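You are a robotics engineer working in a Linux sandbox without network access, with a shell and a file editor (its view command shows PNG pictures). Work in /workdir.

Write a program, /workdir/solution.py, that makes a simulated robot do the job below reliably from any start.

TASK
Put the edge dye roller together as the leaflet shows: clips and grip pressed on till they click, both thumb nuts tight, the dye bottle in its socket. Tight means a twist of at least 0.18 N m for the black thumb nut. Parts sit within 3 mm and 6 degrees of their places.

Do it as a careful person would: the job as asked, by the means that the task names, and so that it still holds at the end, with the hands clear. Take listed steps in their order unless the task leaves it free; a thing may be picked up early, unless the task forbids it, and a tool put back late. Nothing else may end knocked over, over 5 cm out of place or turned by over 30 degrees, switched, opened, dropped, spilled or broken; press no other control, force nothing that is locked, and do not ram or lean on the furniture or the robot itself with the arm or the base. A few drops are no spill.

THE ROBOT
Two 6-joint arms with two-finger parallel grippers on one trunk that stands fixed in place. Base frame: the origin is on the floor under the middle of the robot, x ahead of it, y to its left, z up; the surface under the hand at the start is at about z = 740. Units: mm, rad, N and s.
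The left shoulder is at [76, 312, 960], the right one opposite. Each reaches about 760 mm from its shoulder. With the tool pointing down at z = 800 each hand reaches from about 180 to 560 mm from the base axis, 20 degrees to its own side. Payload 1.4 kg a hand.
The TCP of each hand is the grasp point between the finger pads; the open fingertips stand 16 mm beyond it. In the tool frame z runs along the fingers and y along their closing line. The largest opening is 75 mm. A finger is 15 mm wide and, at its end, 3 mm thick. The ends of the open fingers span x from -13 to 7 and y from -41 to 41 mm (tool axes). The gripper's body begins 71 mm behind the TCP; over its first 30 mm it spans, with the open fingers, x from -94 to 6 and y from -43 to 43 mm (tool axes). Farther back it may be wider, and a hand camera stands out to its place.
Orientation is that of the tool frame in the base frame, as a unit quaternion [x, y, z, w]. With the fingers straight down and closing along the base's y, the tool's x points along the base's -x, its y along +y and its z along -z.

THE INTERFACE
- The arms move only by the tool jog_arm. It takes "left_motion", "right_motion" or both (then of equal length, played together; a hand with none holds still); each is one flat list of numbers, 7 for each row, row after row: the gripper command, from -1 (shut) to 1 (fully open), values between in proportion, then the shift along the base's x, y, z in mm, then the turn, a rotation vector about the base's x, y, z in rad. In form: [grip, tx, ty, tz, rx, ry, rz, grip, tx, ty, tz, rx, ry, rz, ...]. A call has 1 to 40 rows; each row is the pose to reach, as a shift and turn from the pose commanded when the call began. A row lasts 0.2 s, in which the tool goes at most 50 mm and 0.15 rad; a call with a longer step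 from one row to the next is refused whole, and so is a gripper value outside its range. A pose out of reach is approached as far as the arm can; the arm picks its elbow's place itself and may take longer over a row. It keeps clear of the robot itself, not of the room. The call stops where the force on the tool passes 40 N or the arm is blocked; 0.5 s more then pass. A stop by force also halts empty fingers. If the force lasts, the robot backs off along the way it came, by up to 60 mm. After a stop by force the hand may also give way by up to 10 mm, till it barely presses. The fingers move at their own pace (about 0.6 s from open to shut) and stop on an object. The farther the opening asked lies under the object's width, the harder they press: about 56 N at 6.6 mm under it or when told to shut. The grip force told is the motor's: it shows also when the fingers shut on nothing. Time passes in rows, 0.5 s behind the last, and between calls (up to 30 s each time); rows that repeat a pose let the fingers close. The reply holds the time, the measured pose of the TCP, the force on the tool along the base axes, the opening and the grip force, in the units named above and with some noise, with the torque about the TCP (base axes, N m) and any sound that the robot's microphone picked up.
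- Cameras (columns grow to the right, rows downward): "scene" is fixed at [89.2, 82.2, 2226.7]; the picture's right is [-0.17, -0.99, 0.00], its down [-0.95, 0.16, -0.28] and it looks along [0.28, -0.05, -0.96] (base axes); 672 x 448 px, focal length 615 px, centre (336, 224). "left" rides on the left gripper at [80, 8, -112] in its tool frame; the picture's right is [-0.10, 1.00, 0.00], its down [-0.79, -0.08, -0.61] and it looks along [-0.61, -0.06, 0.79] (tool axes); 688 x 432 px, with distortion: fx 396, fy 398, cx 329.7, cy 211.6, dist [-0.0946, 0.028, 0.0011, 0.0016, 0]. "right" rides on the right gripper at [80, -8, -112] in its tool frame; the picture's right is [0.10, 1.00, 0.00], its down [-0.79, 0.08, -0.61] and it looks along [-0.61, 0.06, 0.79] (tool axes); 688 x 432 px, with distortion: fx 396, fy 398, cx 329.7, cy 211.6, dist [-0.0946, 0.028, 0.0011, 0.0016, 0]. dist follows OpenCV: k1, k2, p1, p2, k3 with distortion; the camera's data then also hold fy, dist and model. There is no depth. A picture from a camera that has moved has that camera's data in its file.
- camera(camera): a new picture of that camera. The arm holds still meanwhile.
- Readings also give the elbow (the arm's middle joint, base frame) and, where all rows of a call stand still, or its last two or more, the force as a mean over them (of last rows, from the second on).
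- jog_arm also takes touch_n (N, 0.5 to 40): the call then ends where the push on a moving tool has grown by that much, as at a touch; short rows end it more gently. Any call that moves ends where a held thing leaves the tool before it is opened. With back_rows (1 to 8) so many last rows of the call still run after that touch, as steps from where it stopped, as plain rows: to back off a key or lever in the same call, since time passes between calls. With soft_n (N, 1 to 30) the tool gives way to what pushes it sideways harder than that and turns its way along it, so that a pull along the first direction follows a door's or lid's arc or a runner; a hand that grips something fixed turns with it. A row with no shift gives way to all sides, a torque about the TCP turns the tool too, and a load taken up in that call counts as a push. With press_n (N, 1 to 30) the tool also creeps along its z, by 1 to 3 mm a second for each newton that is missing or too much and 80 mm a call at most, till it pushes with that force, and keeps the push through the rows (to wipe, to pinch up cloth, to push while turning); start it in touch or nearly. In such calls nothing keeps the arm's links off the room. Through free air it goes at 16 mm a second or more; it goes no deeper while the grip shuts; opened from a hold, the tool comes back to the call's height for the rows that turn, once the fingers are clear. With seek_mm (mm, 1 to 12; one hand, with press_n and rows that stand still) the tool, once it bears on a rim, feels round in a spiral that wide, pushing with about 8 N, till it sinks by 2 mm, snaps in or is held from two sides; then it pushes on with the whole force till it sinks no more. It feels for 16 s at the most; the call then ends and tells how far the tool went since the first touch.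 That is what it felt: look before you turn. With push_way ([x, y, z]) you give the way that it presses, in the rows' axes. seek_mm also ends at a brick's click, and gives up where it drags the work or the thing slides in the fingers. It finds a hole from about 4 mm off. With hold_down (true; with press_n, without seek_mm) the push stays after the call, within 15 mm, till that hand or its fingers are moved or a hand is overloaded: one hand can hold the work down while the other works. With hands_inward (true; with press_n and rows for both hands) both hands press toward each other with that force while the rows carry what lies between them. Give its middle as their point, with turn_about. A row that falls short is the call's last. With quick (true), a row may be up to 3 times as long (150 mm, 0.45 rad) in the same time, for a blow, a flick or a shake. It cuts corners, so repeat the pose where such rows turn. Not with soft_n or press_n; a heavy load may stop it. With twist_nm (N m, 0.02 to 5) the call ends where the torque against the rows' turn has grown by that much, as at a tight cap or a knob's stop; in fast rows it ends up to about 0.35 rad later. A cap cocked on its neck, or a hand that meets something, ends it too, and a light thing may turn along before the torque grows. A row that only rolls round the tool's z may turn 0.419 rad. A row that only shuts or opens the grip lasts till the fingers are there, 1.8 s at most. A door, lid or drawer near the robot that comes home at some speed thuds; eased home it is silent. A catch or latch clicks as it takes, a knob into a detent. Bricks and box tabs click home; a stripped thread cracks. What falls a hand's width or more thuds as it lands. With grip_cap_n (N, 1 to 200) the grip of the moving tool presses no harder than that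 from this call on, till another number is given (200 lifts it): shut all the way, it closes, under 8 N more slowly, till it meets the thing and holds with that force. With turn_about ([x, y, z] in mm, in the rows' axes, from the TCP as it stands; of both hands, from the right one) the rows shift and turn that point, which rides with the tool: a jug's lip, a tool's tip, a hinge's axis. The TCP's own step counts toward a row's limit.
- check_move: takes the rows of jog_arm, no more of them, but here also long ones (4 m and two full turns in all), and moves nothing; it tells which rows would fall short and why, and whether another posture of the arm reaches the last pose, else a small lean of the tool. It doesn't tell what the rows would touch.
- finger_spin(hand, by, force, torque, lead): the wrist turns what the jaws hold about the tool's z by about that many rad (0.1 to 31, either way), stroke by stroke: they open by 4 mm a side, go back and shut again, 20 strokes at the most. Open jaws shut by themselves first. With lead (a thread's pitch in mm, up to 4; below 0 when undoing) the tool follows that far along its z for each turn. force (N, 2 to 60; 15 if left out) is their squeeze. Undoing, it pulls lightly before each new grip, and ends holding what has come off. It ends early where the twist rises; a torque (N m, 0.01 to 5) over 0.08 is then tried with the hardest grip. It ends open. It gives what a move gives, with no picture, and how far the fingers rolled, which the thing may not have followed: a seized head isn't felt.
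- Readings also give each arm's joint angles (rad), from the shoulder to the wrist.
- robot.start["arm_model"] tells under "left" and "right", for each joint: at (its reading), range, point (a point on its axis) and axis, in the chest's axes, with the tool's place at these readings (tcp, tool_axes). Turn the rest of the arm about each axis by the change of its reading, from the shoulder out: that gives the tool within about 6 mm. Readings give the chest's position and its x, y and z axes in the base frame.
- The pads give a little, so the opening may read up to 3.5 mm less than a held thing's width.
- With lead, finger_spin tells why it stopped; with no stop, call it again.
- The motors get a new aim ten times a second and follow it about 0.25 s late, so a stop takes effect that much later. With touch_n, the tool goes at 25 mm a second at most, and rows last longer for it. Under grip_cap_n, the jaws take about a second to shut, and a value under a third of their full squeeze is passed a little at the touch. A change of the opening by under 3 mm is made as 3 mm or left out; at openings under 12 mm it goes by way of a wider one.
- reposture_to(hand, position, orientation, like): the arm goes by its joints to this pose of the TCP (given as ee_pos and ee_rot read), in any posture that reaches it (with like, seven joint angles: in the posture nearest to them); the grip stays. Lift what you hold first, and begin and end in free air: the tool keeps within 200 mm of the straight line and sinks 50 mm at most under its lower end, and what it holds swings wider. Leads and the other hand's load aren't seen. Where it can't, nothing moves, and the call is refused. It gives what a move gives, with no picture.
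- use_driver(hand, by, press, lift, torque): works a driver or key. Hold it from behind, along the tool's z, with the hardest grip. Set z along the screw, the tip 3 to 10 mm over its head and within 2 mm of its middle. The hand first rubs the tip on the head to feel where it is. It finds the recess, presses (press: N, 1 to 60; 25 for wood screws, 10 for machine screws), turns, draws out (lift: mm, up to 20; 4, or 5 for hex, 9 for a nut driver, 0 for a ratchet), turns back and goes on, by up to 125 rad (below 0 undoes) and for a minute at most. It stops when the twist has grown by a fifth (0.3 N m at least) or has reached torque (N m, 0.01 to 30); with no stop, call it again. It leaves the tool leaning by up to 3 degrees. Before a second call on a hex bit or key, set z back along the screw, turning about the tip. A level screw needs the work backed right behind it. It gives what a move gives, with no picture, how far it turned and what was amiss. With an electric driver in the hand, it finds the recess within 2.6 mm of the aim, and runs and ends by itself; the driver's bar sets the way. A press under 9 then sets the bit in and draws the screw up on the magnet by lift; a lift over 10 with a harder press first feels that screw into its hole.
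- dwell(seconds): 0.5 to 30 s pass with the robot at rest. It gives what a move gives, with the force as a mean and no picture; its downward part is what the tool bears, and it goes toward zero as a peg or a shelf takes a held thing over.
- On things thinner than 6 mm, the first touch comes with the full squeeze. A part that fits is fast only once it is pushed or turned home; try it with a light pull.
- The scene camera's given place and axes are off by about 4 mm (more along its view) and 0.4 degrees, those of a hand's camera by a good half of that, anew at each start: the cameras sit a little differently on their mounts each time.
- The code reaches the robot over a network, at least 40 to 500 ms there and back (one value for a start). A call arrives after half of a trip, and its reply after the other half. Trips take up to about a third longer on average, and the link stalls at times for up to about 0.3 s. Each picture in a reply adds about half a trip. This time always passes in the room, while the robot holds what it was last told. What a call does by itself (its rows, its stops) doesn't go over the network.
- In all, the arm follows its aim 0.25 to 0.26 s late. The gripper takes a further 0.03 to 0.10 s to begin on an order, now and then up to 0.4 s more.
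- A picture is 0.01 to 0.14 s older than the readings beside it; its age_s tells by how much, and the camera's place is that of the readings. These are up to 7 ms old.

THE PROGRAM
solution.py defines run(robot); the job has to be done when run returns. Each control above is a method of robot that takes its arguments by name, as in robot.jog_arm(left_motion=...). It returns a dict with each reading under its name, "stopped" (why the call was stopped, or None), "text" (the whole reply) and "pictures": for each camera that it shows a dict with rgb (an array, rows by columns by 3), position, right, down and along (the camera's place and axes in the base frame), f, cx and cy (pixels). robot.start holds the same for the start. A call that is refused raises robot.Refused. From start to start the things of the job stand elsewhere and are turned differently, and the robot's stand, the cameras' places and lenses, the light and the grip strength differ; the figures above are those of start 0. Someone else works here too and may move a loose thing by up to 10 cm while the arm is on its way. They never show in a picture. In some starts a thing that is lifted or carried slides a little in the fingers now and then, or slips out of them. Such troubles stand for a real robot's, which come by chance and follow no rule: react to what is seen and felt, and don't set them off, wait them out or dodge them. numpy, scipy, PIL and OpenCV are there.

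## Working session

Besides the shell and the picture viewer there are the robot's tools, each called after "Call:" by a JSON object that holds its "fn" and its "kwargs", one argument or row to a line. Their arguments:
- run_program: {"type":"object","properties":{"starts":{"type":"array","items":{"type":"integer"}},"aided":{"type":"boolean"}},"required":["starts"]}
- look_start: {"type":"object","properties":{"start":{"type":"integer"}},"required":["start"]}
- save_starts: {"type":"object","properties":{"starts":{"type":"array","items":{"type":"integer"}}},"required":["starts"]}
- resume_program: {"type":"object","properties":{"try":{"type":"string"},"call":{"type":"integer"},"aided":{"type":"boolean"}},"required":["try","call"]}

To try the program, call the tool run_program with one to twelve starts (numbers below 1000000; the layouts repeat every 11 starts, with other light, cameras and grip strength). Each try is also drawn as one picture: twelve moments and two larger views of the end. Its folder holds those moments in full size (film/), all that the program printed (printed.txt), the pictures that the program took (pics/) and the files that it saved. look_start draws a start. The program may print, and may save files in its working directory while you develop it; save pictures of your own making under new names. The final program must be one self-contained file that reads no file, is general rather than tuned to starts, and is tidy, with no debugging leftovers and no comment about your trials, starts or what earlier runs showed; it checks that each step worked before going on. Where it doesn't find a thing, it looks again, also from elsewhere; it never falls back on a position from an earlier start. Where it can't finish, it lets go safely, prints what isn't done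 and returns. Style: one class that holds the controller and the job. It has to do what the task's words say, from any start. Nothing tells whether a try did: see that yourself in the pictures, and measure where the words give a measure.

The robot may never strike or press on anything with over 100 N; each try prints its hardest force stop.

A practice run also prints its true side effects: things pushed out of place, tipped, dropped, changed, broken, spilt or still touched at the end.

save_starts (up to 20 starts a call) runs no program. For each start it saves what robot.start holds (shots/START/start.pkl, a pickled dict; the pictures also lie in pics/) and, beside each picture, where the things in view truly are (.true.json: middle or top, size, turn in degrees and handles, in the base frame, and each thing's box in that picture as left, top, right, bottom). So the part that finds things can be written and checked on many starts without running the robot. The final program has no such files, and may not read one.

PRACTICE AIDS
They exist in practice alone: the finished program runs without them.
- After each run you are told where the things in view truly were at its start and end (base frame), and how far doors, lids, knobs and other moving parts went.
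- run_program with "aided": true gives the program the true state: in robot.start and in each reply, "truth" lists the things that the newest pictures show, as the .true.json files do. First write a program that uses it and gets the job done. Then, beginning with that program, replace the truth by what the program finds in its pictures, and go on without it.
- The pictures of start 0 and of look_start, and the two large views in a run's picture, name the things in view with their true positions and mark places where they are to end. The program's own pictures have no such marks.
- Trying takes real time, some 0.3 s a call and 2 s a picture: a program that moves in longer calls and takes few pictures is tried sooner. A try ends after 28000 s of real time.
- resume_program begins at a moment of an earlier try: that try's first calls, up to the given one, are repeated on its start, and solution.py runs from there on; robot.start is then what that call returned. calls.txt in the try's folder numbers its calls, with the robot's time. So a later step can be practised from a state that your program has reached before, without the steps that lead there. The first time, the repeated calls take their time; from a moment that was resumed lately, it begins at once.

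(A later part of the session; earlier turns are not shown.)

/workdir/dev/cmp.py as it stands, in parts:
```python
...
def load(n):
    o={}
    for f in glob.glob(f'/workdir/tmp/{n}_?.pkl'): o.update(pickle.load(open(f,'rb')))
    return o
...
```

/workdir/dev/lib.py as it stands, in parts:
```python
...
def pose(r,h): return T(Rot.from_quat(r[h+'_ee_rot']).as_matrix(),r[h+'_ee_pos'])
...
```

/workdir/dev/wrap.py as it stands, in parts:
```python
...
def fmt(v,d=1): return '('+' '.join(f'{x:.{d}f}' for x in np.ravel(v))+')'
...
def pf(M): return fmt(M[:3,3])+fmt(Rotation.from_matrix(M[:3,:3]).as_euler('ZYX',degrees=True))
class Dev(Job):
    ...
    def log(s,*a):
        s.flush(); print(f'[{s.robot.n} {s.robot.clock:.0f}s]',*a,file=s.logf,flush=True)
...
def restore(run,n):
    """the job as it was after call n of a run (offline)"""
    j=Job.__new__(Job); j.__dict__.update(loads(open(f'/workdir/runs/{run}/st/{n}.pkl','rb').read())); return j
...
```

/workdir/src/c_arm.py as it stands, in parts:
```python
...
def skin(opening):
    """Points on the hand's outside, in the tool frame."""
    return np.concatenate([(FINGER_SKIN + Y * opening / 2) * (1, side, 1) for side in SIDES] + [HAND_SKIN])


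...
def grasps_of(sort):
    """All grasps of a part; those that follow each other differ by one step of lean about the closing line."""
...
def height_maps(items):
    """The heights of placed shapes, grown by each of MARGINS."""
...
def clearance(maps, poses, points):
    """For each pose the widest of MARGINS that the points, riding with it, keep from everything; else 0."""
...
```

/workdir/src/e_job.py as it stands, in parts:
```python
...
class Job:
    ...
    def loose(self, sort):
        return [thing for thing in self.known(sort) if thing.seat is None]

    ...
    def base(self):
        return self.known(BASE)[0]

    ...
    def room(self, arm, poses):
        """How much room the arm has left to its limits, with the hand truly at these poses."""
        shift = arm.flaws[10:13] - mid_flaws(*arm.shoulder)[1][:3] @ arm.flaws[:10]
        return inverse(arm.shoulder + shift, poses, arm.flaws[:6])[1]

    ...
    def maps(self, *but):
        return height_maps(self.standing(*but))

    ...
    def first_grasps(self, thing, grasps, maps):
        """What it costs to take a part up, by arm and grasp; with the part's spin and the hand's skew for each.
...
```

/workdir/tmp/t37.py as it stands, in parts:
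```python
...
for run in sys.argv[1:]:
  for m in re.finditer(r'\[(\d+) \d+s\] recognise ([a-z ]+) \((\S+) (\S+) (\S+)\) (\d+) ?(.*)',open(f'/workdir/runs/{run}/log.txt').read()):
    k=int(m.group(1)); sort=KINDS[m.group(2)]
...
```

```bash
cd /workdir; cat tmp/s8.txt | tail -12; grep -n -B12 -A3 'wiper does not seem' runs/sim8/log.txt | cut -c1-220; grep -A8 '== centre' runs/sim8/log.txt | cut -c1-220;  sed -n '/^\[4[23][0-9] /,$p' runs/sim8/log.txt | cut -c1-220 | head -70
```

```text
While trying to fit the wiper: the wiper does not seem to sit.
While trying to fit the nut: the nut was missed.
While trying to fit the nut: the nut was missed.
While trying to fit the nut: the nut cannot be brought to its place.
While trying to fit the nut: the nut cannot be brought to its place.
While trying to fit the nut: the nut cannot be brought to its place.
While trying to fit the nut: the nut cannot be brought to its place.
While trying to fit the nut: the nut was missed.
Could not fit the nut. Not done: nut, bottle.
136-       pic160 l roller:0.67(0.1 0.1 -0.1)0.2 trough:0.51(-0.7 0.5 -0.3)0.6 wiper:0.69(-0.9 0.0 0.1)4.2 base:0.65(0.2 0.1 -0.0)0.1 cheek:0.74(-0.0 0.1 -0.1)0.7 cheek:0.73(-0.4 0.7 0.0)0.2
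137-       pic162 l roller:0.67(0.1 0.0 0.1)0.0 trough:0.40(0.0 0.0 0.0)0.0 wiper:0.68(-0.1 -0.0 0.0)1.3 base:0.76(-0.2 -0.1 0.0)0.1 cheek:0.78(-0.0 0.1 -0.1)0.2 cheek:0.72(-0.2 0.1 0.0)0.1
138-[162 327s] lined up wiper 0 (0.1 0.1 21.9)(0.0 1.2 0.0) 0 F (-0.3 0.0 1.0) lag (-0.0 -0.0 0.0)
139-[163 330s] lower wiper 0 (-0.0 -0.0 17.0)(-0.0 0.0 0.0) F (-0.3 0.0 1.0) lag (-0.0 -0.0 0.0)
140-[164 332s] lower wiper 0 (-0.9 -0.0 12.0)(-0.0 0.0 0.0) F (-0.3 0.0 1.0) lag (-0.9 -0.1 0.0)
141-[165 335s] lower wiper 0 (-1.8 0.8 3.8)(0.3 0.5 -0.1) F (-0.3 0.0 1.0) lag (-0.0 -0.4 0.0)
142-[166 338s] lower wiper 0 (-2.5 0.8 0.2)(0.1 1.0 0.1) F (-0.3 0.0 1.0) lag (-0.5 -0.4 4.7)
143-[167 340s] lower wiper 0 (-2.5 0.8 0.2)(0.1 1.0 0.1) F (-0.3 0.0 1.0) lag (-0.5 -0.4 8.3)
144-[168 343s] in wiper 0 (-2.5 0.8 0.2)(0.1 1.0 0.1) 0 F (-0.3 0.0 1.0) lag (2.5 -1.4 4.1)
145-       pic169 l roller:0.70(0.2 0.0 0.2)0.1 trough:0.00(0.0 0.0 0.0)0.0 wiper:0.00(0.0 0.0 0.0)0.0 base:0.81(-0.3 -0.1 -0.1)0.1 cheek:0.72(-0.2 0.1 -0.1)0.2 cheek:0.00(0.0 0.0 0.0)0.0 WIDE:0.00(0.0 0.0 0.0)0.0
146-       pic175 l roller:0.62(0.5 -0.0 -0.2)0.0 cheek:0.73(-0.0 -0.0 -0.0)0.1 cheek:0.71(-0.2 0.1 0.1)0.1 base:0.74(-0.0 -0.1 0.1)0.1 wiper:0.58(1.6 -0.0 -0.1)7.2
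147-[175 350s] released wiper 0 (-0.7 0.7 -0.1)(0.1 -6.2 -0.3) 0.58 0.44 [-0.9  0.7 -0.1]
148:[175 350s] MISHAP the wiper does not seem to sit
149-[176 353s] == fit the wiper
150-       pic179 r parts b:0.66(0.2 -0.1 0.2)0.0 roller:0.66(-0.3 0.8 -1.1)0.2 cheek:0.75(-0.4 -0.2 0.6)0.1 base:0.76(0.2 -0.3 0.2)0.1 wiper:0.55(-0.2 0.0 0.2)0.4
151-[179 366s] released wiper 0 (-0.7 0.8 -0.0)(0.1 -6.0 0.0) 0.55 0.65 [-1.1  0.8 -0. ]
[264 539s] == centre the wiper
       pic266 r parts b:0.70(0.1 -0.2 0.2)0.0 roller:0.64(-0.8 0.3 -1.5)0.3 cheek:0.71(-0.2 0.2 0.7)0.7 base:0.74(0.3 -0.3 0.3)0.1 wiper:0.65(-1.6 0.8 -0.1)2.4
       pic268 r parts b:0.68(0.1 -0.1 0.2)0.0 roller:0.64(-0.1 0.5 -0.7)0.1 cheek:0.77(-0.1 -0.0 0.3)0.2 base:0.75(0.1 -0.2 0.2)0.1 wiper:0.62(-0.0 0.1 -0.0)0.6
[268 547s] centre wiper 0 (-1.3 0.8 -0.0)(0.2 -2.9 0.1) 0.62 1.85
[268 547s] == fit the plate
[268 547s] PICK plate (425.3 -376.1 761.2)(-13.0 -0.2 0.0) right seat 0 cost 3.8 w 58 skew (0 0 0) z (0.38 -0.09 -0.92) x (-0.90 0.21 -0.39) -> z (0.38 -0.00 -0.92) x (-0.92 0.00 -0.38)
       pic270 r roller :0.69(-0.0 -0.1 0.1)0.1 fence:0.75(-0.1 0.1 0.1)0.2 plate:0.80(0.0 0.0 -0.1)0.2
       pic273 r roller :0.67(0.0 -0.0 -0.0)0.0 fence:0.84(0.0 -0.1 0.0)0.1 plate:0.79(-0.1 -0.0 0.0)0.1
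       pic275 r roller :0.69(-0.0 -0.0 -0.0)0.0 fence:0.83(0.0 -0.0 -0.0)0.0 plate:0.77(0.0 -0.0 0.0)0.1
[435 920s] LOST nut was missed
[435 920s] MISHAP the nut was missed
[436 923s] == find the nut
       pic438 r base:0.75(0.0 -0.0 0.1)0.1 plate:0.79(-0.1 -0.0 0.0)0.0 fence:0.77(-0.0 -0.0 -0.0)0.0
[438 931s] recognise nut (651 -57 752) 50 0.71 (651.3 -55.5 738.5)(89.9 0.7 0.1) 
       nut:0.71(-0.1 1.5 -0.8)0.6
       pic440 r base:0.76(0.1 -0.0 0.0)0.0 plate:0.75(-0.1 -0.0 -0.0)0.0 fence:0.79(-0.0 -0.0 0.0)0.0 nut:0.73(0.1 0.2 -0.3)0.1
[440 932s] FOUND nut (651.4 -55.6 738.8)(90.0 0.6 0.1)
[440 932s] == fit the nut
[440 932s] PICK nut (651.4 -55.6 738.8)(90.0 0.6 0.1) right seat None cost 34.9 w 27 skew (-21 4 -21) z (0.34 0.57 -0.75) x (-0.36 0.81 0.46) -> z (-0.13 0.48 -0.87) x (-0.22 0.84 0.50)
       pic442 r plate:0.82(-0.0 -0.1 0.0)0.0 cheek:0.83(0.0 0.9 -0.4)0.9 base:0.43(0.1 -0.0 0.3)0.1 nut:0.66(0.4 -1.6 0.0)0.1
       pic446 r base:0.41(-0.7 0.2 -0.3)0.1 plate:0.71(0.1 -0.1 0.5)0.1 trough:0.37(0.0 0.0 0.0)0.0 nut:0.59(0.1 -0.2 0.2)0.3
       pic448 r plate:0.34(0.0 0.0 0.0)0.0 base:0.30(0.0 0.0 0.0)0.0 trough:0.00(0.0 0.0 0.0)0.0 nut:0.63(0.1 -0.0 0.1)0.1
       pic451 r plate:0.25(0.0 0.0 0.0)0.0 base:0.35(0.0 0.0 0.0)0.0 trough:0.00(0.0 0.0 0.0)0.0 nut:0.64(0.0 0.1 -0.0)0.1
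       pic454 r plate:0.26(0.0 0.0 0.0)0.0 base:0.36(0.0 0.0 0.0)0.0 trough:0.00(0.0 0.0 0.0)0.0 nut:0.63(0.0 -0.0 -0.0)0.0
[457 964s] LOST nut was missed
[457 964s] MISHAP the nut was missed
[458 967s] == find the nut
       pic460 r base:0.75(0.0 -0.1 0.1)0.0 plate:0.79(-0.1 0.0 -0.0)0.0 fence:0.76(-0.0 -0.0 0.0)0.0
[460 974s] recognise nut (652 -57 751) 50 0.75 (651.5 -55.1 738.2)(90.0 0.6 0.2) 
       nut:0.74(-0.4 2.0 -0.5)0.2
       pic462 r base:0.76(0.0 -0.1 0.0)0.0 plate:0.76(-0.0 0.0 -0.0)0.0 fence:0.80(-0.0 -0.0 -0.0)0.0 nut:0.74(0.1 0.1 -0.2)0.2
[462 976s] FOUND nut (651.5 -55.2 738.4)(90.0 0.6 0.1)
[462 976s] == fit the nut
[462 976s] LOST nut cannot be brought to its place
[462 976s] MISHAP the nut cannot be brought to its place
[463 979s] == find the nut
       pic465 r base:0.74(0.0 -0.1 0.0)0.0 plate:0.78(-0.0 0.0 -0.0)0.0 fence:0.77(-0.0 -0.0 0.0)0.0
[465 980s] recognise nut (652 -55 751) 50 0.73 (651.5 -55.1 738.2)(89.8 0.8 0.2) 
       nut:0.73(-0.1 0.1 -0.1)0.2
       pic467 r base:0.77(0.1 -0.0 0.0)0.0 plate:0.76(-0.0 0.0 -0.0)0.0 fence:0.80(-0.0 -0.0 -0.0)0.0 nut:0.74(0.1 0.1 -0.1)0.2
[467 981s] FOUND nut (651.6 -55.0 738.2)(90.0 0.7 0.1)
[467 981s] == fit the nut
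[467 981s] LOST nut cannot be brought to its place
[467 981s] MISHAP the nut cannot be brought to its place
[468 985s] == find the nut
       pic470 r base:0.75(0.0 -0.0 0.1)0.0 plate:0.78(-0.0 0.0 -0.0)0.0 fence:0.78(-0.0 -0.0 0.0)0.0
[470 986s] recognise nut (652 -55 750) 50 0.74 (651.6 -54.9 738.0)(89.8 0.7 0.1) 
       nut:0.73(-0.0 0.1 -0.1)0.1
       pic472 r base:0.77(0.0 -0.1 0.0)0.0 plate:0.76(-0.0 0.0 -0.0)0.0 fence:0.80(-0.0 0.0 -0.0)0.0 nut:0.74(0.1 0.1 -0.0)0.2
[472 987s] FOUND nut (651.6 -54.9 738.0)(90.0 0.7 -0.0)
[472 987s] == fit the nut
[472 987s] LOST nut cannot be brought to its place
[472 987s] MISHAP the nut cannot be brought to its place
[473 990s] == find the nut
       pic475 r base:0.74(0.0 -0.0 0.1)0.0 plate:0.78(-0.0 0.0 -0.0)0.0 fence:0.78(-0.0 -0.0 0.0)0.0
[475 992s] recognise nut (652 -55 750) 50 0.74 (651.6 -54.8 738.0)(89.8 0.7 0.2) 
       nut:0.73(-0.1 0.0 -0.0)0.2
       pic477 r base:0.77(0.0 -0.1 0.0)0.0 plate:0.77(-0.0 0.0 -0.0)0.0 fence:0.80(-0.0 -0.0 0.0)0.0 nut:0.74(0.1 0.1 -0.1)0.2
[477 993s] FOUND nut (651.7 -54.7 737.9)(90.0 0.6 0.1)
[477 993s] == fit the nut
[477 993s] LOST nut cannot be brought to its place
[477 993s] MISHAP the nut cannot be brought to its place
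[478 996s] == find the nut
       pic480 r base:0.74(0.0 -0.0 0.0)0.0 plate:0.77(-0.0 0.0 -0.0)0.0 fence:0.77(-0.0 -0.0 0.0)0.0
[480 998s] recognise nut (652 -55 750) 50 0.74 (651.6 -54.7 737.9)(89.8 0.7 0.2) 
       nut:0.73(-0.0 0.0 -0.0)0.1
       pic482 r base:0.77(0.0 -0.0 -0.0)0.0 plate:0.77(-0.0 0.0 -0.0)0.0 fence:0.81(-0.0 -0.0 -0.0)0.0 nut:0.74(0.1 0.0 -0.1)0.1
[482 999s] FOUND nut (651.7 -54.7 737.9)(90.0 0.7 0.1)
[482 999s] == fit the nut
[482 999s] PICK nut (651.7 -54.7 737.9)(90.0 0.7 0.1) right seat None cost 35.8 w 27 skew (-21 4 -21) z (0.34 0.47 -0.82) x (-0.36 0.87 0.34) -> z (0.19 -0.33 -0.92) x (0.46 -0.80 0.38)
       pic484 r plate:0.67(0.0 -0.1 -0.0)0.0 cheek:0.79(-0.0 0.0 -0.1)0.1 base:0.62(-0.1 0.3 0.5)0.2 nut:0.72(0.4 -3.0 0.1)0.1
       pic488 r base:0.41(0.1 1.2 -0.3)0.1 wiper:0.14(0.0 0.0 0.0)0.0 plate:0.74(-0.1 -1.0 -0.6)0.3 nut:0.65(-0.0 -0.6 0.7)0.1
       pic490 r plate:0.35(0.0 0.0 0.0)0.0 base:0.00(0.0 0.0 0.0)0.0 trough:0.00(0.0 0.0 0.0)0.0 nut:0.62(-0.2 -0.1 0.4)0.0
       pic493 r plate:0.36(0.0 0.0 0.0)0.0 base:0.00(0.0 0.0 0.0)0.0 trough:0.00(0.0 0.0 0.0)0.0 nut:0.63(-0.1 0.0 0.2)0.1
       pic496 r plate:0.36(0.0 0.0 0.0)0.0 base:0.00(0.0 0.0 0.0)0.0 trough:0.00(0.0 0.0 0.0)0.0 nut:0.63(-0.1 -0.0 0.1)0.1
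[499 1030s] LOST nut was missed
[499 1030s] MISHAP the nut was missed
[500 1033s] == find the nut
       pic502 r base:0.74(0.0 -0.1 0.1)0.0 plate:0.78(-0.0 0.1 -0.1)0.0 fence:0.79(-0.0 -0.0 0.0)0.0
```

```bash
cd /workdir; cat dev/sim.py | cut -c1-260
```

```text
"""offline kinematic mock with a crude renderer; usage: sim.py START [method]"""
exec(open('/workdir/dev/wrap.py').read())
BASES={10:(482.5,199),1:(483,-199),8:(533,-50),6:(534,50),0:(533,-50),2:(533,0),3:(533,-50),4:(533,-50),5:(533,-50),7:(583,50),9:(533,50)}
def layout(st):
    f=f'/workdir/dev/layout{st}.pkl'
    if os.path.exists(f): return [[KINDS[n],M] for n,M in pickle.load(open(f,'rb'))]
    T=json.load(open(f'/workdir/shots/{st}/pics/000_scene.true.json'))['things']; W=[[BASE,frame((*BASES[st],740))]]
    for x in T:
        s=NAMES[x['name']]; R=turn(Z,x['yaw']+90)
        if s is WIPER or s is PLATE:
            b=PARTS_BOARD if s is WIPER else ROLLER_REST; q=[p for r,p in b.riders if r is s][0]
            M=frame(np.r_[(x['centre']-R@np.array(q,float))[:2],740],R); W.append([b,M]); W+=[[r,M@frame(p)] for r,p in b.riders]
        if s in LOOSE:
            if x['tilt']>60: R=R@turn(X,90 if x['tilt']<130 else 180)
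            W.append([s,resting(s,R,np.r_[x['centre'][:2],x['foot_top_z'][0]])])
    return W
RAYS={}
def render(p,cam,items):
    h,w=p['rgb'].shape[:2]; key=(p['f'],p['cx'])
    if key not in RAYS:
        r=sight(p,np.eye(4),np.stack(np.meshgrid(np.arange(w),np.arange(h)),-1).reshape(-1,2)).reshape(h,w,3); RAYS[key]=r.astype('f')
    rays=RAYS[key]; im=np.tile(np.float32(TONES['table']),(h,w,1)); zb=np.full((h,w),1e9,'f'); eye=cam[:3,3]
    for form,M in items:
        for so in form.solids:
            C=carry(M,so.corners); px,d=project(p,cam,C)
            if d.min()<4: continue
            lo=np.clip(px.min(0)-8,0,(w,h)).astype(int); hi=np.clip(px.max(0)+9,0,(w,h)).astype(int)
            if (hi-lo).min()<1: continue
            sl=np.s_[lo[1]:hi[1],lo[0]:hi[0]]; L=inv(M)@cam; n=(so.planes[:,:3]@L[:3,:3]).astype('f')
            slope=rays[sl]@n.T+1e-9; t=-(so.planes[:,:3]@L[:3,3]+so.planes[:,3]).astype('f')/slope
            ent=np.where(slope<0,t,0); k=ent.argmax(-1); e=ent.max(-1); hit=(e<np.where(slope>0,t,1e9).min(-1))&(e<zb[sl])&(e>0)
            tone=np.nan_to_num(np.array(TONES[so.tone],float),nan=150); sh=0.75+0.3*(so.planes[:,:3]@M[:3,:3].T)@unit((0.5,0.3,0.8))
            zb[sl][hit]=e[hit]; im[sl][hit]=sh[k[hit],None]*tone
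    return np.clip(cv2.GaussianBlur(im,(0,0),0.8)+rng.normal(size=im.shape)*1.5,0,255).astype(np.uint8)
class Sim:
    class Refused(Exception): pass
    def __init__(s,st):
        s.start=pickle.load(open(f'/workdir/shots/{st}/start.pkl','rb')); s.W=layout(st%11); s.st={k:v for k,v in s.start.items() if k!='pictures'}; s.st['text']=''
        s.cmd={h:lib.pose(s.st,h) for h in('left','right')}; s.mount={h:inv(s.cmd[h])@given_camera(s.start['pictures'][h]) for h in s.cmd}
        s.at=dict(s.cmd); s.held={h:None for h in s.cmd}; s.w={h:75. for h in s.cmd}; s.n=0; s.turns={}
        s.start=dict(s.start,pictures={h:s.camera(h)['pictures'][h] for h in('left','right','scene')})
    def camera(s,camera):
        p=dict(s.start['pictures'][camera]); items=[(k.form,M) for k,M in s.W]
        if camera=='scene': cam=given_camera(p)
        else:
            cam=s.at[camera]@s.mount[camera]; p.update(position=cam[:3,3],right=cam[:3,0],down=cam[:3,1],along=cam[:3,2]); items+=hand_items(s.at[camera],s.w[camera])[1:]
        p['rgb']=render(p,cam,items); s.n+=1; s.st['clock']+=.3
        return {'pictures':{camera:p},'text':'','stopped':None}
    def seated(s,t): return any(norm((s.W[0][1]@q-t[1])[:3,3])<2 for q in t[0].seats)
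    def jog_arm(s,left_motion=None,right_motion=None,**k):
        s.n+=1; s.st=dict(s.st,text='',stopped=None,heard=None)
        for h,m in(('left',left_motion),('right',right_motion)):
            if m is None: continue
            m=np.array(m).reshape(-1,7); assert 0<len(m)<=40 and abs(m[:,0]).max()<=1; M0=prev=s.cmd[h]; s.st['clock']+=len(m)*.2+.8
            for r in m:
                F=nudged(M0,r[1:]); g=gap(F,prev); assert norm(g[:3])<50 and norm(g[3:])<.15,'step'
                if inverse(lib.SH[h],F)[1]<-.03: print('unreachable row',s.n,h,F[:3,3])
                prev=F; ask=(r[0]+1)*37.5
                if s.held[h] and ask>s.w[h]+1: s.held[h]=None
                if not s.held[h]:
                    if ask<s.w[h]-1:
                        for t in s.W:
                            for q in t[0].pinches:
                                for S in t[0].spins:
                                    L=inv(F)@t[1]@S
                                    if not s.held[h] and abs((L[:3,:3]@q.axis)[1])>.98 and norm(carry(L,q.point)-(0,0,9))<10 and ask<q.width<s.w[h]+1: s.held[h]=(t,inv(F)@t[1]); s.w[h]=q.width-1
                    if not s.held[h]: s.w[h]=ask
                else:
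                    t=s.held[h][0]; Jq=jacobian(lib.SH[h],inverse(lib.SH[h],F)[0]); F=nudged(F,-Jq@(Jq[2]*t[0].weight/1000/STIFFNESS)); M=F@s.held[h][1]
                    for seat in t[0].seats:
                        d=(inv(s.W[0][1]@seat)@M)[:3,3]; over=d@t[0].way
                        if t[0] is NUT and norm(d)<40:
                            s.turns[id(t)]=s.turns.get(id(t),0)+('twist_nm' in k)*abs(g[5])/6.283; over+=max(0,6-2*s.turns[id(t)]); s.st['stopped']='torque' if 'twist_nm' in k and s.turns[id(t)]>3 else None
                        was=(inv(s.W[0][1]@seat)@t[1])[:3,3]
                        if norm(np.cross(was,t[0].way))<4 and norm(was)<25:
                            if over>0: F=shifted(F,-t[0].way*over)
                            side=d-t[0].way*(d@t[0].way)
                            if was@t[0].way>-t[0].entry: F=shifted(F,np.clip(side,-.8,.8)-side); F=frame(F[:3,3],F[:3,:3]) if over<3 or t[0] is NUT else shifted(t[1]@inv(s.held[h][1]),0)
                            if over>8 and t[0].press: s.st['heard']='snap'
                    F=shifted(F,Z*max(0,740-lowest(t[0].form,F@s.held[h][1]))); t[1]=F@s.held[h][1]
            s.cmd[h]=prev; s.at[h]=F; s.st[h+'_ee_pos']=list(F[:3,3]); s.st[h+'_ee_rot']=list(Rotation.from_matrix(F[:3,:3]).as_quat()); s.st[h+'_gripper_width']=s.w[h]
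        return s.st
if __name__=='__main__':
    st=int(sys.argv[1]); d=f'/workdir/runs/sim{st}'; os.system(f'rm -rf {d}'); os.makedirs(d); os.chdir(d); sim=Sim(st); sim.n=0
    j=Dev(sim)
    j.go(j.work,int(sys.argv[2]) if len(sys.argv)>2 else 550)
```

```bash
cd /workdir; grep -H -E 'PICK (nut|clip|bottle|trough)' runs/018_*/log.txt | sed -E 's/runs.018_start//; s/.log.txt:\[[0-9]+ [0-9]+s\] PICK//; s/ z \(.*//' | awk '{c=0; for(i=1;i<=NF;i++) if($i=="cost") c=$(i+1); if (c>9) print}' | cut -c1-150; ls runs | grep -E '^01[5-7]' | tr '\n' ' '; grep -H -E 'PICK nut' runs/017_start118/log.txt | cut -c1-150
```

```text
121 clip (653.5 176.4 739.6)(72.8 -0.0 -0.1) left seat None cost 17.9 w 28 skew (0 0 0)
121 clip (427.9 35.6 753.7)(63.0 -0.0 179.9) right seat None cost 48.4 w 28 skew (0 0 0)
121 clip (364.4 -343.9 746.9)(150.4 -0.0 89.9) right seat None cost 23.1 w 28 skew (0 0 0)
122 clip (655.7 44.2 739.8)(25.5 -0.0 0.0) right seat 1 cost 14.7 w 14 skew (0 0 0)
123 clip (525.8 -0.7 751.5)(8.9 -0.0 0.1) right seat None cost 14.5 w 14 skew (0 0 0)
123 clip (660.6 -21.4 739.7)(122.8 -0.0 -0.0) right seat None cost 24.2 w 28 skew (-7 0 0)
124 clip (663.3 180.2 739.5)(63.3 -0.2 -0.1) left seat None cost 17.9 w 28 skew (0 0 0)
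125 trough (698.6 376.1 739.8)(123.7 -0.7 0.8) left seat None cost 20.3 w 2 skew (0 0 0)
125 clip (407.2 76.1 746.6)(-11.6 0.0 89.9) right seat None cost 25.8 w 28 skew (0 0 0)
125 clip (305.5 -142.0 747.1)(1.3 0.0 90.0) right seat None cost 25.5 w 28 skew (0 0 0)
126 clip (669.0 -51.1 739.7)(63.2 -0.1 -0.1) right seat None cost 27.1 w 14 skew (7 4 7)
127 bottle (457.9 178.9 767.7)(14.6 0.0 90.5) left seat None cost 13.6 w 32 skew (0 0 0)
128 nut (733.1 -213.6 739.8)(0.0 0.1 -0.0) right seat None cost 17.1 w 27 skew (0 0 0)
129 trough (367.1 335.3 749.1)(13.4 -10.8 -0.6) left seat None cost 12.2 w 52 skew (0 0 0)
130 clip (441.1 278.0 746.6)(-103.9 -0.1 90.3) left seat None cost 25.7 w 28 skew (0 0 0)
130 nut (690.3 -76.1 739.8)(0.0 -0.0 -0.0) right seat None cost 16.1 w 27 skew (0 0 0)
015_start110 015_start111 015_start112 015_start113 015_start114 015_start115 015_start116 015_start117 015_start118 015_start119 015_start120 016_start117 017_start117 grep: runs/017_start118/log.txt: No such file or directory
```

```bash
cd /workdir; grep -H -E 'FOUND nut|PICK nut|MISHAP|END' runs/015_start118/log.txt runs/018_start129/log.txt| cut -c1-190 | head -40; python3 - <<'E'
import json
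for st in (8,19):
    T=json.load(open(f'/workdir/shots/{st}/pics/000_scene.true.json'))['things']
    print(st,[(x['name'],[round(c) for c in x['centre']],x['tilt']) for x in T if 'nut' in x['name'] or 'clip' in x['name']])
E
```

```text
runs/015_start118/log.txt:[25 76s] FOUND nut (652.4 -53.9 739.7)(-0.0 0.1 -0.1)
runs/015_start118/log.txt:[29 85s] FOUND nut (619.9 -234.8 764.4)(-0.0 0.1 180.0)
runs/015_start118/log.txt:[431 955s] PICK nut (617.3 -236.1 764.6)(0.0 0.0 179.9) right seat None cost 22.2 w 18 skew (0 0 0) z (0.13 0.48 -0.87) x (0.22 0.84 0.50) -> z (0.35 0.61 -0.71) x 
runs/015_start118/log.txt:[462 1022s] FOUND nut (365.7 -3.8 753.7)(148.5 -0.0 89.9)
runs/015_start118/log.txt:[462 1022s] PICK nut (365.7 -3.8 753.7)(148.5 -0.0 89.9) left seat 0 cost 3.1 w 27 skew (0 0 0) z (-0.37 -0.60 -0.71) x (0.37 0.60 -0.71) -> z (0.61 0.36 -0.71) x (
runs/015_start118/log.txt:[555 1337s] PICK nut (650.3 -55.7 739.6)(-0.0 0.1 -0.1) right seat 1 cost 8.3 w 27 skew (0 0 0) z (0.20 0.77 -0.61) x (-0.16 -0.59 -0.79) -> z (0.68 0.40 -0.61) x (
runs/015_start118/log.txt:[734 1803s] END cpu 69
runs/018_start129/log.txt:[25 67s] FOUND nut (652.2 -53.4 739.9)(0.0 0.1 0.1)
runs/018_start129/log.txt:[29 75s] FOUND nut (619.7 -234.5 764.5)(0.0 0.1 180.0)
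runs/018_start129/log.txt:[141 283s] MISHAP the cheek has slipped out
runs/018_start129/log.txt:[209 458s] MISHAP no cheek can be found
runs/018_start129/log.txt:[275 613s] MISHAP the cheek was missed
runs/018_start129/log.txt:[347 802s] MISHAP no cheek can be found
runs/018_start129/log.txt:[399 944s] MISHAP the cheek cannot be brought to its place
runs/018_start129/log.txt:[473 1147s] MISHAP no cheek can be found
runs/018_start129/log.txt:[475 1156s] END cpu 147
8 [('red bearing clip', [418, 8, 747], 0), ('red bearing clip', [552, 435, 747], 0), ('black thumb nut', [650, -57, 752], 0), ('black thumb nut', [616, -237, 752], 180)]
19 [('red bearing clip', [418, 8, 747], 0), ('red bearing clip', [552, 435, 747], 0), ('black thumb nut', [650, -57, 752], 0), ('black thumb nut', [616, -237, 752], 180)]
```

```bash
cd /workdir; grep -E 'PICK nut|strokes' runs/sim8/log.txt | cut -c1-200; cat > tmp/t39.py <<'E'
exec(open('/workdir/dev/wrap.py').read())
import re,warnings; warnings.simplefilter('ignore')
for run in sys.argv[1:]:
    L=open(f'/workdir/runs/{run}/log.txt').read(); k=int(re.search(r'\[(\d+) \d+s\] == (fit|take)',L).group(1))
    j=restore(run,k); j.rng=rng
    for sort in (CLIP,NUT,BOTTLE):
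        for t in j.loose(sort):
            if norm(t.pose[:2,3]-j.base.pose[:2,3])>260: continue
            g=grasps_of(sort); now=j.first_grasps(t,g,j.maps(t))[0].min()
            out=[]
            for other in range(-1,len(sort.seats)):
                items=[(x.sort.form,x.pose) for x in j.things if x.sort in FIXTURES]+[(s.form,j.base.pose@q) for s in STEPS[:STEPS.index(sort)] for q in s.seats]+[(sort.form,j.base.pose@sort.seats[other])]*(other>=0)
                out.append(j.first_grasps(t,g,height_maps(items))[0].min())
            print(run[-3:],sort.name,fmt(t.pose[:3,3]-j.base.pose[:3,3],0),f'now {now:.1f} later',fmt(out),flush=True)
E
timeout 500 python3 tmp/t39.py 018_start1{21,22,23,24,25,26,27,28,29,30,31}
```

```text
[320 642s] PICK nut (617.4 -237.7 764.2)(-0.0 0.1 180.0) right seat None cost 22.5 w 18 skew (0 0 0) z (0.13 0.48 -0.87) x (0.23 0.84 0.50) -> z (0.00 0.71 -0.71) x (-0.00 -0.71 -0.71)
[347 701s] PICK nut (335.0 116.9 758.3)(90.1 -74.8 179.8) left seat 1 cost 3.6 w 27 skew (0 0 0) z (-0.00 -0.50 -0.86) x (-0.00 -0.86 0.50) -> z (0.48 -0.84 -0.26) x (-0.13 0.22 -0.97)
[374 756s] strokes nut 1 (-0.2 -0.0 6.1)(0.4 0.7 0.0) right 255 90 52.5
[418 890s] PICK nut (651.4 -56.2 739.7)(-0.0 0.1 -0.1) right seat None cost 31.2 w 27 skew (-21 0 -21) z (0.35 0.52 -0.78) x (-0.35 0.84 0.41) -> z (-0.13 0.48 -0.87) x (-0.22 0.84 0.50)
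[440 932s] PICK nut (651.4 -55.6 738.8)(90.0 0.6 0.1) right seat None cost 34.9 w 27 skew (-21 4 -21) z (0.34 0.57 -0.75) x (-0.36 0.81 0.46) -> z (-0.13 0.48 -0.87) x (-0.22 0.84 0.50)
[482 999s] PICK nut (651.7 -54.7 737.9)(90.0 0.7 0.1) right seat None cost 35.8 w 27 skew (-21 4 -21) z (0.34 0.47 -0.82) x (-0.36 0.87 0.34) -> z (0.19 -0.33 -0.92) x (0.46 -0.80 0.38)
121 clip (121 225 -0) now 7.4 later (2.0 2.0 2.0)
121 clip (-105 84 14) now 2.3 later (2.3 2.3 2.3)
121 nut (149 -72 -0) now 1.3 later (1.3 1.3 1.3)
121 nut (-181 -185 0) now 0.7 later (0.7 0.7 0.7)
122 clip (-38 -119 1) now 1.5 later (1.5 1.5 1.5)
122 nut (-139 -5 1) now 0.7 later (0.7 0.7 0.7)
122 nut (184 -139 0) now 1.0 later (1.0 1.0 1.0)
122 bottle (-92 122 17) now 0.5 later (0.5 0.5)
123 clip (128 -21 -0) now 8.2 later (8.2 8.2 8.2)
123 clip (-8 -1 12) now 1.3 later (inf inf inf)
123 nut (-170 -20 0) now 0.7 later (0.7 0.7 0.7)
123 nut (-171 -115 0) now 0.6 later (0.6 0.6 0.6)
124 nut (170 -177 -0) now 1.3 later (1.3 1.3 1.3)
125 clip (-126 125 7) now 1.7 later (1.7 1.7 1.7)
125 nut (-154 -13 0) now 0.7 later (0.7 0.7 0.7)
125 nut (-130 -109 0) now 0.6 later (0.6 0.6 0.6)
126 clip (136 1 -0) now 9.7 later (9.7 9.7 9.7)
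126 nut (130 155 0) now 1.1 later (1.1 1.1 1.1)
126 nut (-147 -17 0) now 0.7 later (0.7 0.7 0.7)
127 clip (-107 2 -0) now 0.9 later (0.9 0.9 0.9)
127 clip (-110 182 8) now 1.1 later (1.1 1.1 1.1)
127 nut (121 -112 0) now 1.3 later (1.3 1.3 1.3)
127 nut (150 65 -0) now 1.7 later (1.7 1.7 1.7)
127 bottle (-76 128 28) now 0.9 later (1.2 1.2)
128 clip (-80 124 -0) now 0.8 later (0.8 0.8 0.8)
128 clip (47 119 -0) now 2.4 later (1.7 1.7 1.7)
129 clip (-115 57 -0) now 0.8 later (0.8 0.8 0.8)
129 nut (117 -7 -0) now 5.6 later (6.7 6.7 6.7)
129 nut (84 -187 24) now 2.5 later (2.5 2.5 2.5)
130 clip (134 192 -0) now 1.6 later (1.6 1.6 1.6)
130 clip (-94 229 7) now 1.7 later (1.7 1.7 1.7)
130 nut (157 -126 0) now 4.5 later (3.3 3.3 3.3)
130 nut (-183 -63 0) now 0.7 later (0.7 0.7 0.7)
131 clip (-58 166 1) now 2.1 later (2.1 2.1 2.1)
131 nut (108 -95 0) now 0.9 later (0.9 0.9 0.9)
131 bottle (-165 94 0) now 0.2 later (0.2 0.2)
```

```bash
cd /workdir; cat src/c_arm.py
```

```text
# ---------------------------------------------------------------- the arm and its hand

DOWN = np.diag([-1.0, 1.0, -1.0])
UPPER_ARM, FOREARM, WRIST_LINK, ELBOW_BEND, SHOULDER_OUT = 264.0, 252.24, 74.0, 0.2402, 20.0
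WRIST_TO_TCP = np.array([44.0, 0.0, 166.3])
LIMITS = np.array([(-1.6, 1.6), (-0.6, 1.9), (0.42, 2.8), (-1.5, 1.5), (-1.5, 1.5), (-2.03, 2.03)])
STIFFNESS = np.array([80.0, 80.0, 80.0, 10.0, 10.0, 10.0])
DRAG = np.array([3.5, -8.0, 8.0, 6.0, -5.0, 5.0]) * 1e-3
FLAW_DOUBT = np.square(np.r_[[rad(1.9)] * 6, [rad(2.4)] * 4, [2.2] * 3, [rad(0.7)] * 3, [1.9 / 300] * 9,
                             [1.0] * 3, [rad(0.2)] * 3])
FLAWS = len(FLAW_DOUBT)
TRUNK_FRONT, TRUNK_TOP = 160.0, 870.0
HAND_CORNERS = np.array([(x, y * side, z) for side in SIDES for x, y, z in (
    (7, 41, 16), (10, 60, -60), (-102, 60, -45), (-90, 45, -215), (0, 45, -215), (106, 24, -100), (106, 24, -138))], float)
WIDEST = 75.0
FINGERTIP = 16.0
LEAN_STEP = 7.5


def forward(shoulder, q):
    a, b, t = q[1], q[1] + q[2] - ELBOW_BEND, q[1] + q[2] + q[3]
    out = SHOULDER_OUT + UPPER_ARM * np.sin(a) + FOREARM * np.sin(b) + WRIST_LINK * np.sin(t)
    up = UPPER_ARM * np.cos(a) + FOREARM * np.cos(b) + WRIST_LINK * np.cos(t)
    R = rot(Z * q[0]) @ rot(Y * (t - np.pi)) @ rot(X * q[4]) @ rot(Z * q[5]) @ DOWN
    return frame(shoulder + (out * np.cos(q[0]), out * np.sin(q[0]), up) + R @ WRIST_TO_TCP, R)


def inverse(shoulder, poses, offsets=0.0):
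    """Joint angles for tool poses, and the room left to the joints' limits and the trunk (negative: out of reach)."""
    R, (low, high) = poses[..., :3, :3], LIMITS.T + offsets
    wrist = poses[..., :3, 3] - R @ WRIST_TO_TCP - shoulder
    az = np.arctan2(wrist[..., 1], wrist[..., 0])
    c, s = np.cos(az), np.sin(az)
    across = c[..., None] * R[..., 1, :] - s[..., None] * R[..., 0, :]
    t = np.pi + np.arctan2(-c * R[..., 0, 2] - s * R[..., 1, 2], -R[..., 2, 2])
    out = np.hypot(wrist[..., 0], wrist[..., 1]) - SHOULDER_OUT - WRIST_LINK * np.sin(t)
    up = wrist[..., 2] - WRIST_LINK * np.cos(t)
    stretch = (out ** 2 + up ** 2 - UPPER_ARM ** 2 - FOREARM ** 2) / (2 * UPPER_ARM * FOREARM)
    longest = np.cos(low[2] - ELBOW_BEND)
    bend = np.arccos(np.clip(stretch, -1, longest))
    a = np.arctan2(out, up) - np.arctan2(FOREARM * np.sin(bend), UPPER_ARM + FOREARM * np.cos(bend))
    q = np.stack([az, a, bend + ELBOW_BEND, t - a - bend - ELBOW_BEND, np.arcsin(np.clip(across[..., 2], -1, 1)),
                  np.arctan2(-across[..., 0], across[..., 1])], -1)
    room = np.minimum(q - low, high - q)
    room[..., 2] = np.minimum(high[2] - q[..., 2], (longest - stretch) * 2)
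    ahead, above = (poses[..., k, 3:] + R[..., k, :] @ HAND_CORNERS.T - edge
                    for k, edge in ((0, TRUNK_FRONT), (2, TRUNK_TOP)))
    return q, np.minimum(room.min(-1), (np.maximum(ahead, above).min(-1) - 25) / 150)


def jacobian(shoulder, q):
    here = forward(shoulder, q)
    outward, across = np.array([np.cos(q[0]), np.sin(q[0]), 0]), np.array([-np.sin(q[0]), np.cos(q[0]), 0])
    a, b, t = q[1], q[1] + q[2] - ELBOW_BEND, q[1] + q[2] + q[3]
    links = [SHOULDER_OUT * outward] + [size * (np.sin(lean) * outward + np.cos(lean) * Z)
                                        for size, lean in ((UPPER_ARM, a), (FOREARM, b), (WRIST_LINK, t))]
    pivots = shoulder + np.cumsum([np.zeros(3), *links, np.zeros(3)], axis=0)
    axes = np.array([Z, across, across, across, np.sin(t) * Z - np.cos(t) * outward, -here[:3, 2]])
    return np.r_[np.cross(axes, here[:3, 3] - pivots).T, axes.T]


def joint_flaws(shoulder, pose):
    J = jacobian(shoulder, inverse(shoulder, pose)[0])
    return np.c_[J, J[:, 1:5] * J[2, 1:5] / 1000]


@cache
def mid_flaws(*shoulder):
    middle = np.add(shoulder, (340, -50 * np.sign(shoulder[1]), -110))
    return middle, joint_flaws(np.array(shoulder), frame(middle, aimed(0, 10, 0))) * np.repeat((1, 0), 3)[:, None]


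def flaw_basis(shoulder, pose):
    """How the true tool pose departs from the read one: by the joints' offsets and sag, by a shift and turn of the
    whole arm, by a warp of its space, and by what is left over here and now."""
    middle, there = mid_flaws(*shoulder)
    warp = np.kron(pose[:3, 3] - middle, np.eye(6, 3))
    return np.c_[joint_flaws(shoulder, pose) - there, np.eye(6), warp, np.eye(6)]


def within_reach(shoulder, pose):
    """The pose, moved level along the arm and tipped as far as it takes to reach it."""
    if inverse(shoulder, pose)[1] >= 0.015:
        return pose
    outward = unit((pose[:3, 3] - shoulder) * (1, 1, 0))
    shifts, tips = np.arange(-120, 121, 3), np.arange(-24, 25, 1.5)
    tries = np.array([[nudged(pose, np.r_[ORIGIN, np.cross(Z, outward) * rad(tip)])] * len(shifts) for tip in tips])
    tries[..., :3, 3] += np.outer(shifts, outward)
    worth = np.minimum(inverse(shoulder, tries)[1], 0.015) * 1e4 - np.hypot(shifts, 4 * tips[:, None])
    return tries[np.unravel_index(worth.argmax(), worth.shape)]


def eased(length, pace):
    """Fractions of a move, one a row, that speed up to pace mm a row and slow down again."""
    for count in range(1, 200):
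        steps = np.minimum(np.minimum(np.arange(count) + 1, count - np.arange(count)) * pace / 3, pace)
        if steps.sum() >= length:
            break
    return np.cumsum(steps) / steps.sum()


def line_to(start, end, pace):
    return [nudged(start, gap(end, start) * s) for s in eased(distance(start, end), pace)]


def aimed(azimuth, pitch, roll):
    return turn(Z, azimuth) @ turn(Y, -pitch) @ turn(Z, roll) @ DOWN


def finger_shape(side):
    """The part of a finger that the hand's camera sees, with its pad in the plane y = 0."""
    knee = [(7.05, 0.06, -11), (7.05, 7.54, -11), (-29.5, 0.9, -11), (-29.5, 2.9, -11)]
    tip = [(x, y, 16.1) for x in (-5.4, 6.9) for y in (0.06, 2.84)]
    root = [(7.5, 0.06, -50), (7.5, 23.4, -50), (-40.2, 0.9, -30), (-40.2, 2.9, -30)]
    form = shape(hull(np.array(tip + knee) * (1, side, 1), 'black', 1.5),
                 hull(np.array(knee + root) * (1, side, 1), 'black', 3))
    x, z = form.rows[:, 0, 0], form.rows[:, 0, 2]
    seen = (z > -45) & ((z > -27) | (x > 0))
    form.rows, form.tones = form.rows[seen], form.tones[seen]
    return form


FINGERS = {side: finger_shape(side) for side in SIDES}
KNUCKLES = {side: shape(hull(np.array([(x, y, z) for x, z in ((8, -46), (8, -75), (-100, -75), (-100, -40), (-60, -30),
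                                                              (-40, -22)) for y in (-0.5, 25 if z < -39 else 6)])
                             * (1, side, 1), 'black', edges=False)) for side in SIDES}
PALM = shape(box((-100, 10), (-64, 64), (-100, -60), 'black', edges=False))


def hand_items(tool, opening):
    """The hand as placed shapes that can hide things from its camera."""
    return [(PALM, tool)] + [(forms[side], tool @ frame((0, side * opening / 2, 0)))
                             for side in SIDES for forms in (FINGERS, KNUCKLES)]


def along_line(corners, step):
    corners = np.array(corners, float)
    return np.concatenate([np.linspace(a, b, int(norm(b - a) / step) + 2) for a, b in zip(corners, corners[1:])])


def lattice(low, high, step):
    axes = [np.linspace(a, b, int((b - a) / step + 0.999) + 1) for a, b in zip(low, high)]
    return np.stack(np.meshgrid(*axes), -1).reshape(-1, 3)


FINGER_SKIN = np.concatenate([
    along_line([(7, 0, -20), (7, 0, 16), (-5.4, 0, 16), (-30, 0, -10)], 3.5),
    along_line([(7, 7.5, -11), (7, 2.9, 16), (-5.4, 2.9, 16), (-30, 5, -10)], 3.5),
    along_line([(7, 7.5, -11), (8, 24, -52), (9, 24, -70)], 6), along_line([(7, 0, -20), (9, 0, -60)], 8),
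    along_line([(-30, 2, -10), (-48, 3, -23), (-68, 4, -33), (-102, 5, -41), (-102, 24, -56), (8, 24, -52)], 7),
    along_line([(-30, 7, -11), (-50, 20, -42)], 7), along_line([(-12, 6, -4), (-20, 21, -45)], 7)])
HAND_SKIN = np.concatenate([
    lattice((-100, -48, -62), (12, 48, -62), 20), lattice((12, -48, -95), (12, 48, -75), 20),
    lattice((-100, -48, -95), (-100, 48, -95), 20), along_line([(-10, 0, -114), (70, 0, -114)], 9),
    lattice((66, -24, -138), (106, 24, -100), 14), lattice((-90, -45, -215), (0, 45, -125), 45)])


def skin(opening):
    """Points on the hand's outside, in the tool frame."""
    return np.concatenate([(FINGER_SKIN + Y * opening / 2) * (1, side, 1) for side in SIDES] + [HAND_SKIN])


def on_pad(points):
    """Whether points, given in the tool frame, lie within a pad's outline."""
    x, z = points[..., 0], points[..., 2]
    return (x < 6.5) & (z < 15.5) & (z > -14) & (x > z - 20.5)


def grasp(sort, p, pose):
    """A tool pose in a part's frame, with the middle of the pads' hold and a cost for how weak that is."""
    face = lattice(*p.face, 1.5)
    held = face[on_pad(carry(inv(pose), face))]
    extent = np.sqrt(held.var(axis=0).sum()) if len(held) > 3 else 0.0
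    points = carry(pose, np.r_[skin(p.width + 3), skin(p.width + 10)])
    points = points[norm(points - sort.middle, axis=1) < sort.radius + 2]
    free = extent > 1.7 and not any((depth_in(solid, points) > -1.2).any() for solid in sort.form.solids)
    return Record(pose=pose, pinch=p, spot=held.mean(axis=0) if len(held) else p.point,
                  cost=p.cost + (3.5 / extent) ** 2 if free else np.inf)


def grasps_of(sort):
    """All grasps of a part; those that follow each other differ by one step of lean about the closing line."""
    if sort.grasps is None:
        sort.grasps = []
        for p, depth, flip, lean in product(sort.pinches, (1, 3, 5.5, 8.5, 12.5), SIDES, np.arange(0, 360, LEAN_STEP)):
            z = turn(p.axis, lean) @ (X if p.axis[2] else -Z)
            R = np.array([np.cross(p.axis * flip, z), p.axis * flip, z]).T
            sort.grasps.append(grasp(sort, p, frame(p.point - R @ (0.5, 0, FINGERTIP - depth), R)))
    return sort.grasps


# ---------------------------------------------------------------- free space
# What stands on the table is kept as a map of heights, one cell a square millimetre.

MAP_CORNER, MAP_SIZE = np.array([130, -840]), (800, 1680)
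MARGINS = (1, 2, 4, 8)


def height_maps(items):
    """The heights of placed shapes, grown by each of MARGINS."""
    tops = np.full(MAP_SIZE, TABLE, np.float32)
    for form, pose in items:
        for solid in form.solids:
            corners = carry(pose, solid.corners)[:, :2] - MAP_CORNER
            (x0, y0), (x1, y1) = (np.clip(np.round(c), 0, MAP_SIZE).astype(int)
                                  for c in (corners.min(axis=0), corners.max(axis=0) + 1))
            normals = solid.planes[:, :3] @ pose[:3, :3].T
            offsets = solid.planes[:, 3] - normals @ pose[:3, 3]
            x, y = np.arange(x0, x1)[:, None] + MAP_CORNER[0], np.arange(y0, y1) + MAP_CORNER[1]
            top, bottom = np.full((2, x1 - x0, y1 - y0), np.inf) * np.reshape((1, -1), (2, 1, 1))
            for n, d in zip(normals, offsets):
                z = -(n[0] * x + n[1] * y + d) / (n[2] if abs(n[2]) > 1e-4 else 1e-4)
                top, bottom = (top, np.maximum(bottom, z)) if n[2] < -1e-4 else (np.minimum(top, z), bottom)
            tops[x0:x1, y0:y1] = np.maximum(tops[x0:x1, y0:y1], np.where(top > bottom, top, 0))
    return [cv2.dilate(tops, cv2.getStructuringElement(cv2.MORPH_ELLIPSE, (2 * m + 1,) * 2)) + m for m in MARGINS]


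def height_at(heights, points):
    cells = np.clip(np.round(points[..., :2] - MAP_CORNER), 0, np.subtract(MAP_SIZE, 1)).astype(np.int32)
    return heights[cells[..., 0], cells[..., 1]]


def clearance(maps, poses, points):
    """For each pose the widest of MARGINS that the points, riding with it, keep from everything; else 0."""
    room = np.zeros(len(poses))
    for first in range(0, len(poses), 500):
        left = np.arange(first, min(first + 500, len(poses)))
        block = poses[left].astype(np.float32)
        placed = points.astype(np.float32) @ block[:, :3, :3].transpose(0, 2, 1) + block[:, None, :3, 3]
        for margin, heights in zip(MARGINS, maps):
            free = (placed[..., 2] >= height_at(heights, placed)).all(axis=1)
            left, placed = left[free], placed[free]
            room[left] = margin
    return room
```

```bash
cd /workdir; cat > tmp/t40.py <<'E'
exec(open('/workdir/dev/wrap.py').read())
import re,warnings; warnings.simplefilter('ignore')
j=restore('sim8',417); j.rng=rng; t=j.loose(NUT)[0]; g=grasps_of(NUT); maps=j.maps(t)
print(pf(t.pose),pf(j.base.pose),j.arms[1].shoulder,j.arms[1].flaws)
for run in sorted(glob.glob('/workdir/runs/018_*'))+[None]:
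    if run:
        n=max(int(os.path.basename(f)[:-4]) for f in glob.glob(run+'/st/[0-9]*.pkl')); o=restore(os.path.basename(run),n-20)
        for a,b in zip(j.arms,o.arms): a.flaws=b.flaws
    else:
        for a in j.arms: a.flaws=a.flaws*0
    c,s,k=j.first_grasps(t,g,maps); a,gi=np.unravel_index(c.argmin(),c.shape); T=t.pose@NUT.spins[s[a,gi]]@g[gi].pose@SKEWS[k[a,gi]]
    print(run and run[-3:],f'{c.min():.1f}',a,k[a,gi],T[:3,2],f'room {j.room(j.arms[a],T):.2f}',clearance(maps,T[None],skin(39)),np.degrees(j.arms[1].flaws[:6]))
E
timeout 500 python3 tmp/t40.py
```

```text
(651.4 -56.2 739.7)(-0.0 0.1 -0.1) (533.4 -50.2 740.4)(-0.1 -0.1 -0.1) [  60.2 -300.   959.9] [-0.   -0.   -0.    0.    0.    0.    0.   -0.    0.    0.   -0.03 -0.1   0.29 -0.   -0.   -0.    0.   -0.    0.   -0.    0.   -0.    0.    0.    0.   -0.    0.02 -0.02  0.   -0.    0.  ]
121 7.9 1 0 [ 0.2   0.77 -0.61] room 0.10 [1.] [-0.36  1.18 -1.08  3.65  0.59 -2.66]
122 8.4 1 0 [ 0.2   0.77 -0.61] room 0.09 [1.] [ 0.57  0.51  0.5   1.02 -1.58 -1.55]
123 18.8 1 90 [ 0.35  0.52 -0.78] room 0.14 [2.] [-0.32  0.98 -0.63 -1.12  1.52 -3.14]
124 18.5 1 90 [ 0.35  0.52 -0.78] room 0.17 [2.] [ 0.54 -0.18  0.65 -1.65 -1.92  2.15]
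125 18.2 1 90 [ 0.35  0.52 -0.78] room 0.28 [2.] [ 0.51  0.13  0.29 -0.01 -0.43  0.79]
126 19.9 1 90 [ 0.35  0.52 -0.78] room 0.07 [2.] [ 0.25  0.53 -0.4  -2.05 -1.49 -2.38]
127 18.2 1 90 [ 0.35  0.52 -0.78] room 0.23 [2.] [-0.64 -1.05  0.56 -0.35  3.43 -0.73]
128 18.2 1 90 [ 0.35  0.52 -0.78] room 0.23 [2.] [ 0.22  0.48  0.05 -0.38 -0.64 -0.03]
129 6.6 1 0 [ 0.2   0.77 -0.61] room 0.27 [1.] [ 0.68  0.6  -0.41  5.51 -1.53  0.87]
130 18.7 1 90 [ 0.35  0.52 -0.78] room 0.15 [2.] [-0.34 -0.22  0.72 -2.35  1.47 -1.44]
131 7.7 1 0 [ 0.2   0.77 -0.61] room 0.11 [1.] [-0.12 -0.19 -0.19  3.04  0.85 -1.37]
None 18.2 1 90 [ 0.35  0.52 -0.78] room 0.23 [2.] [-0. -0. -0.  0.  0. -0.]
```

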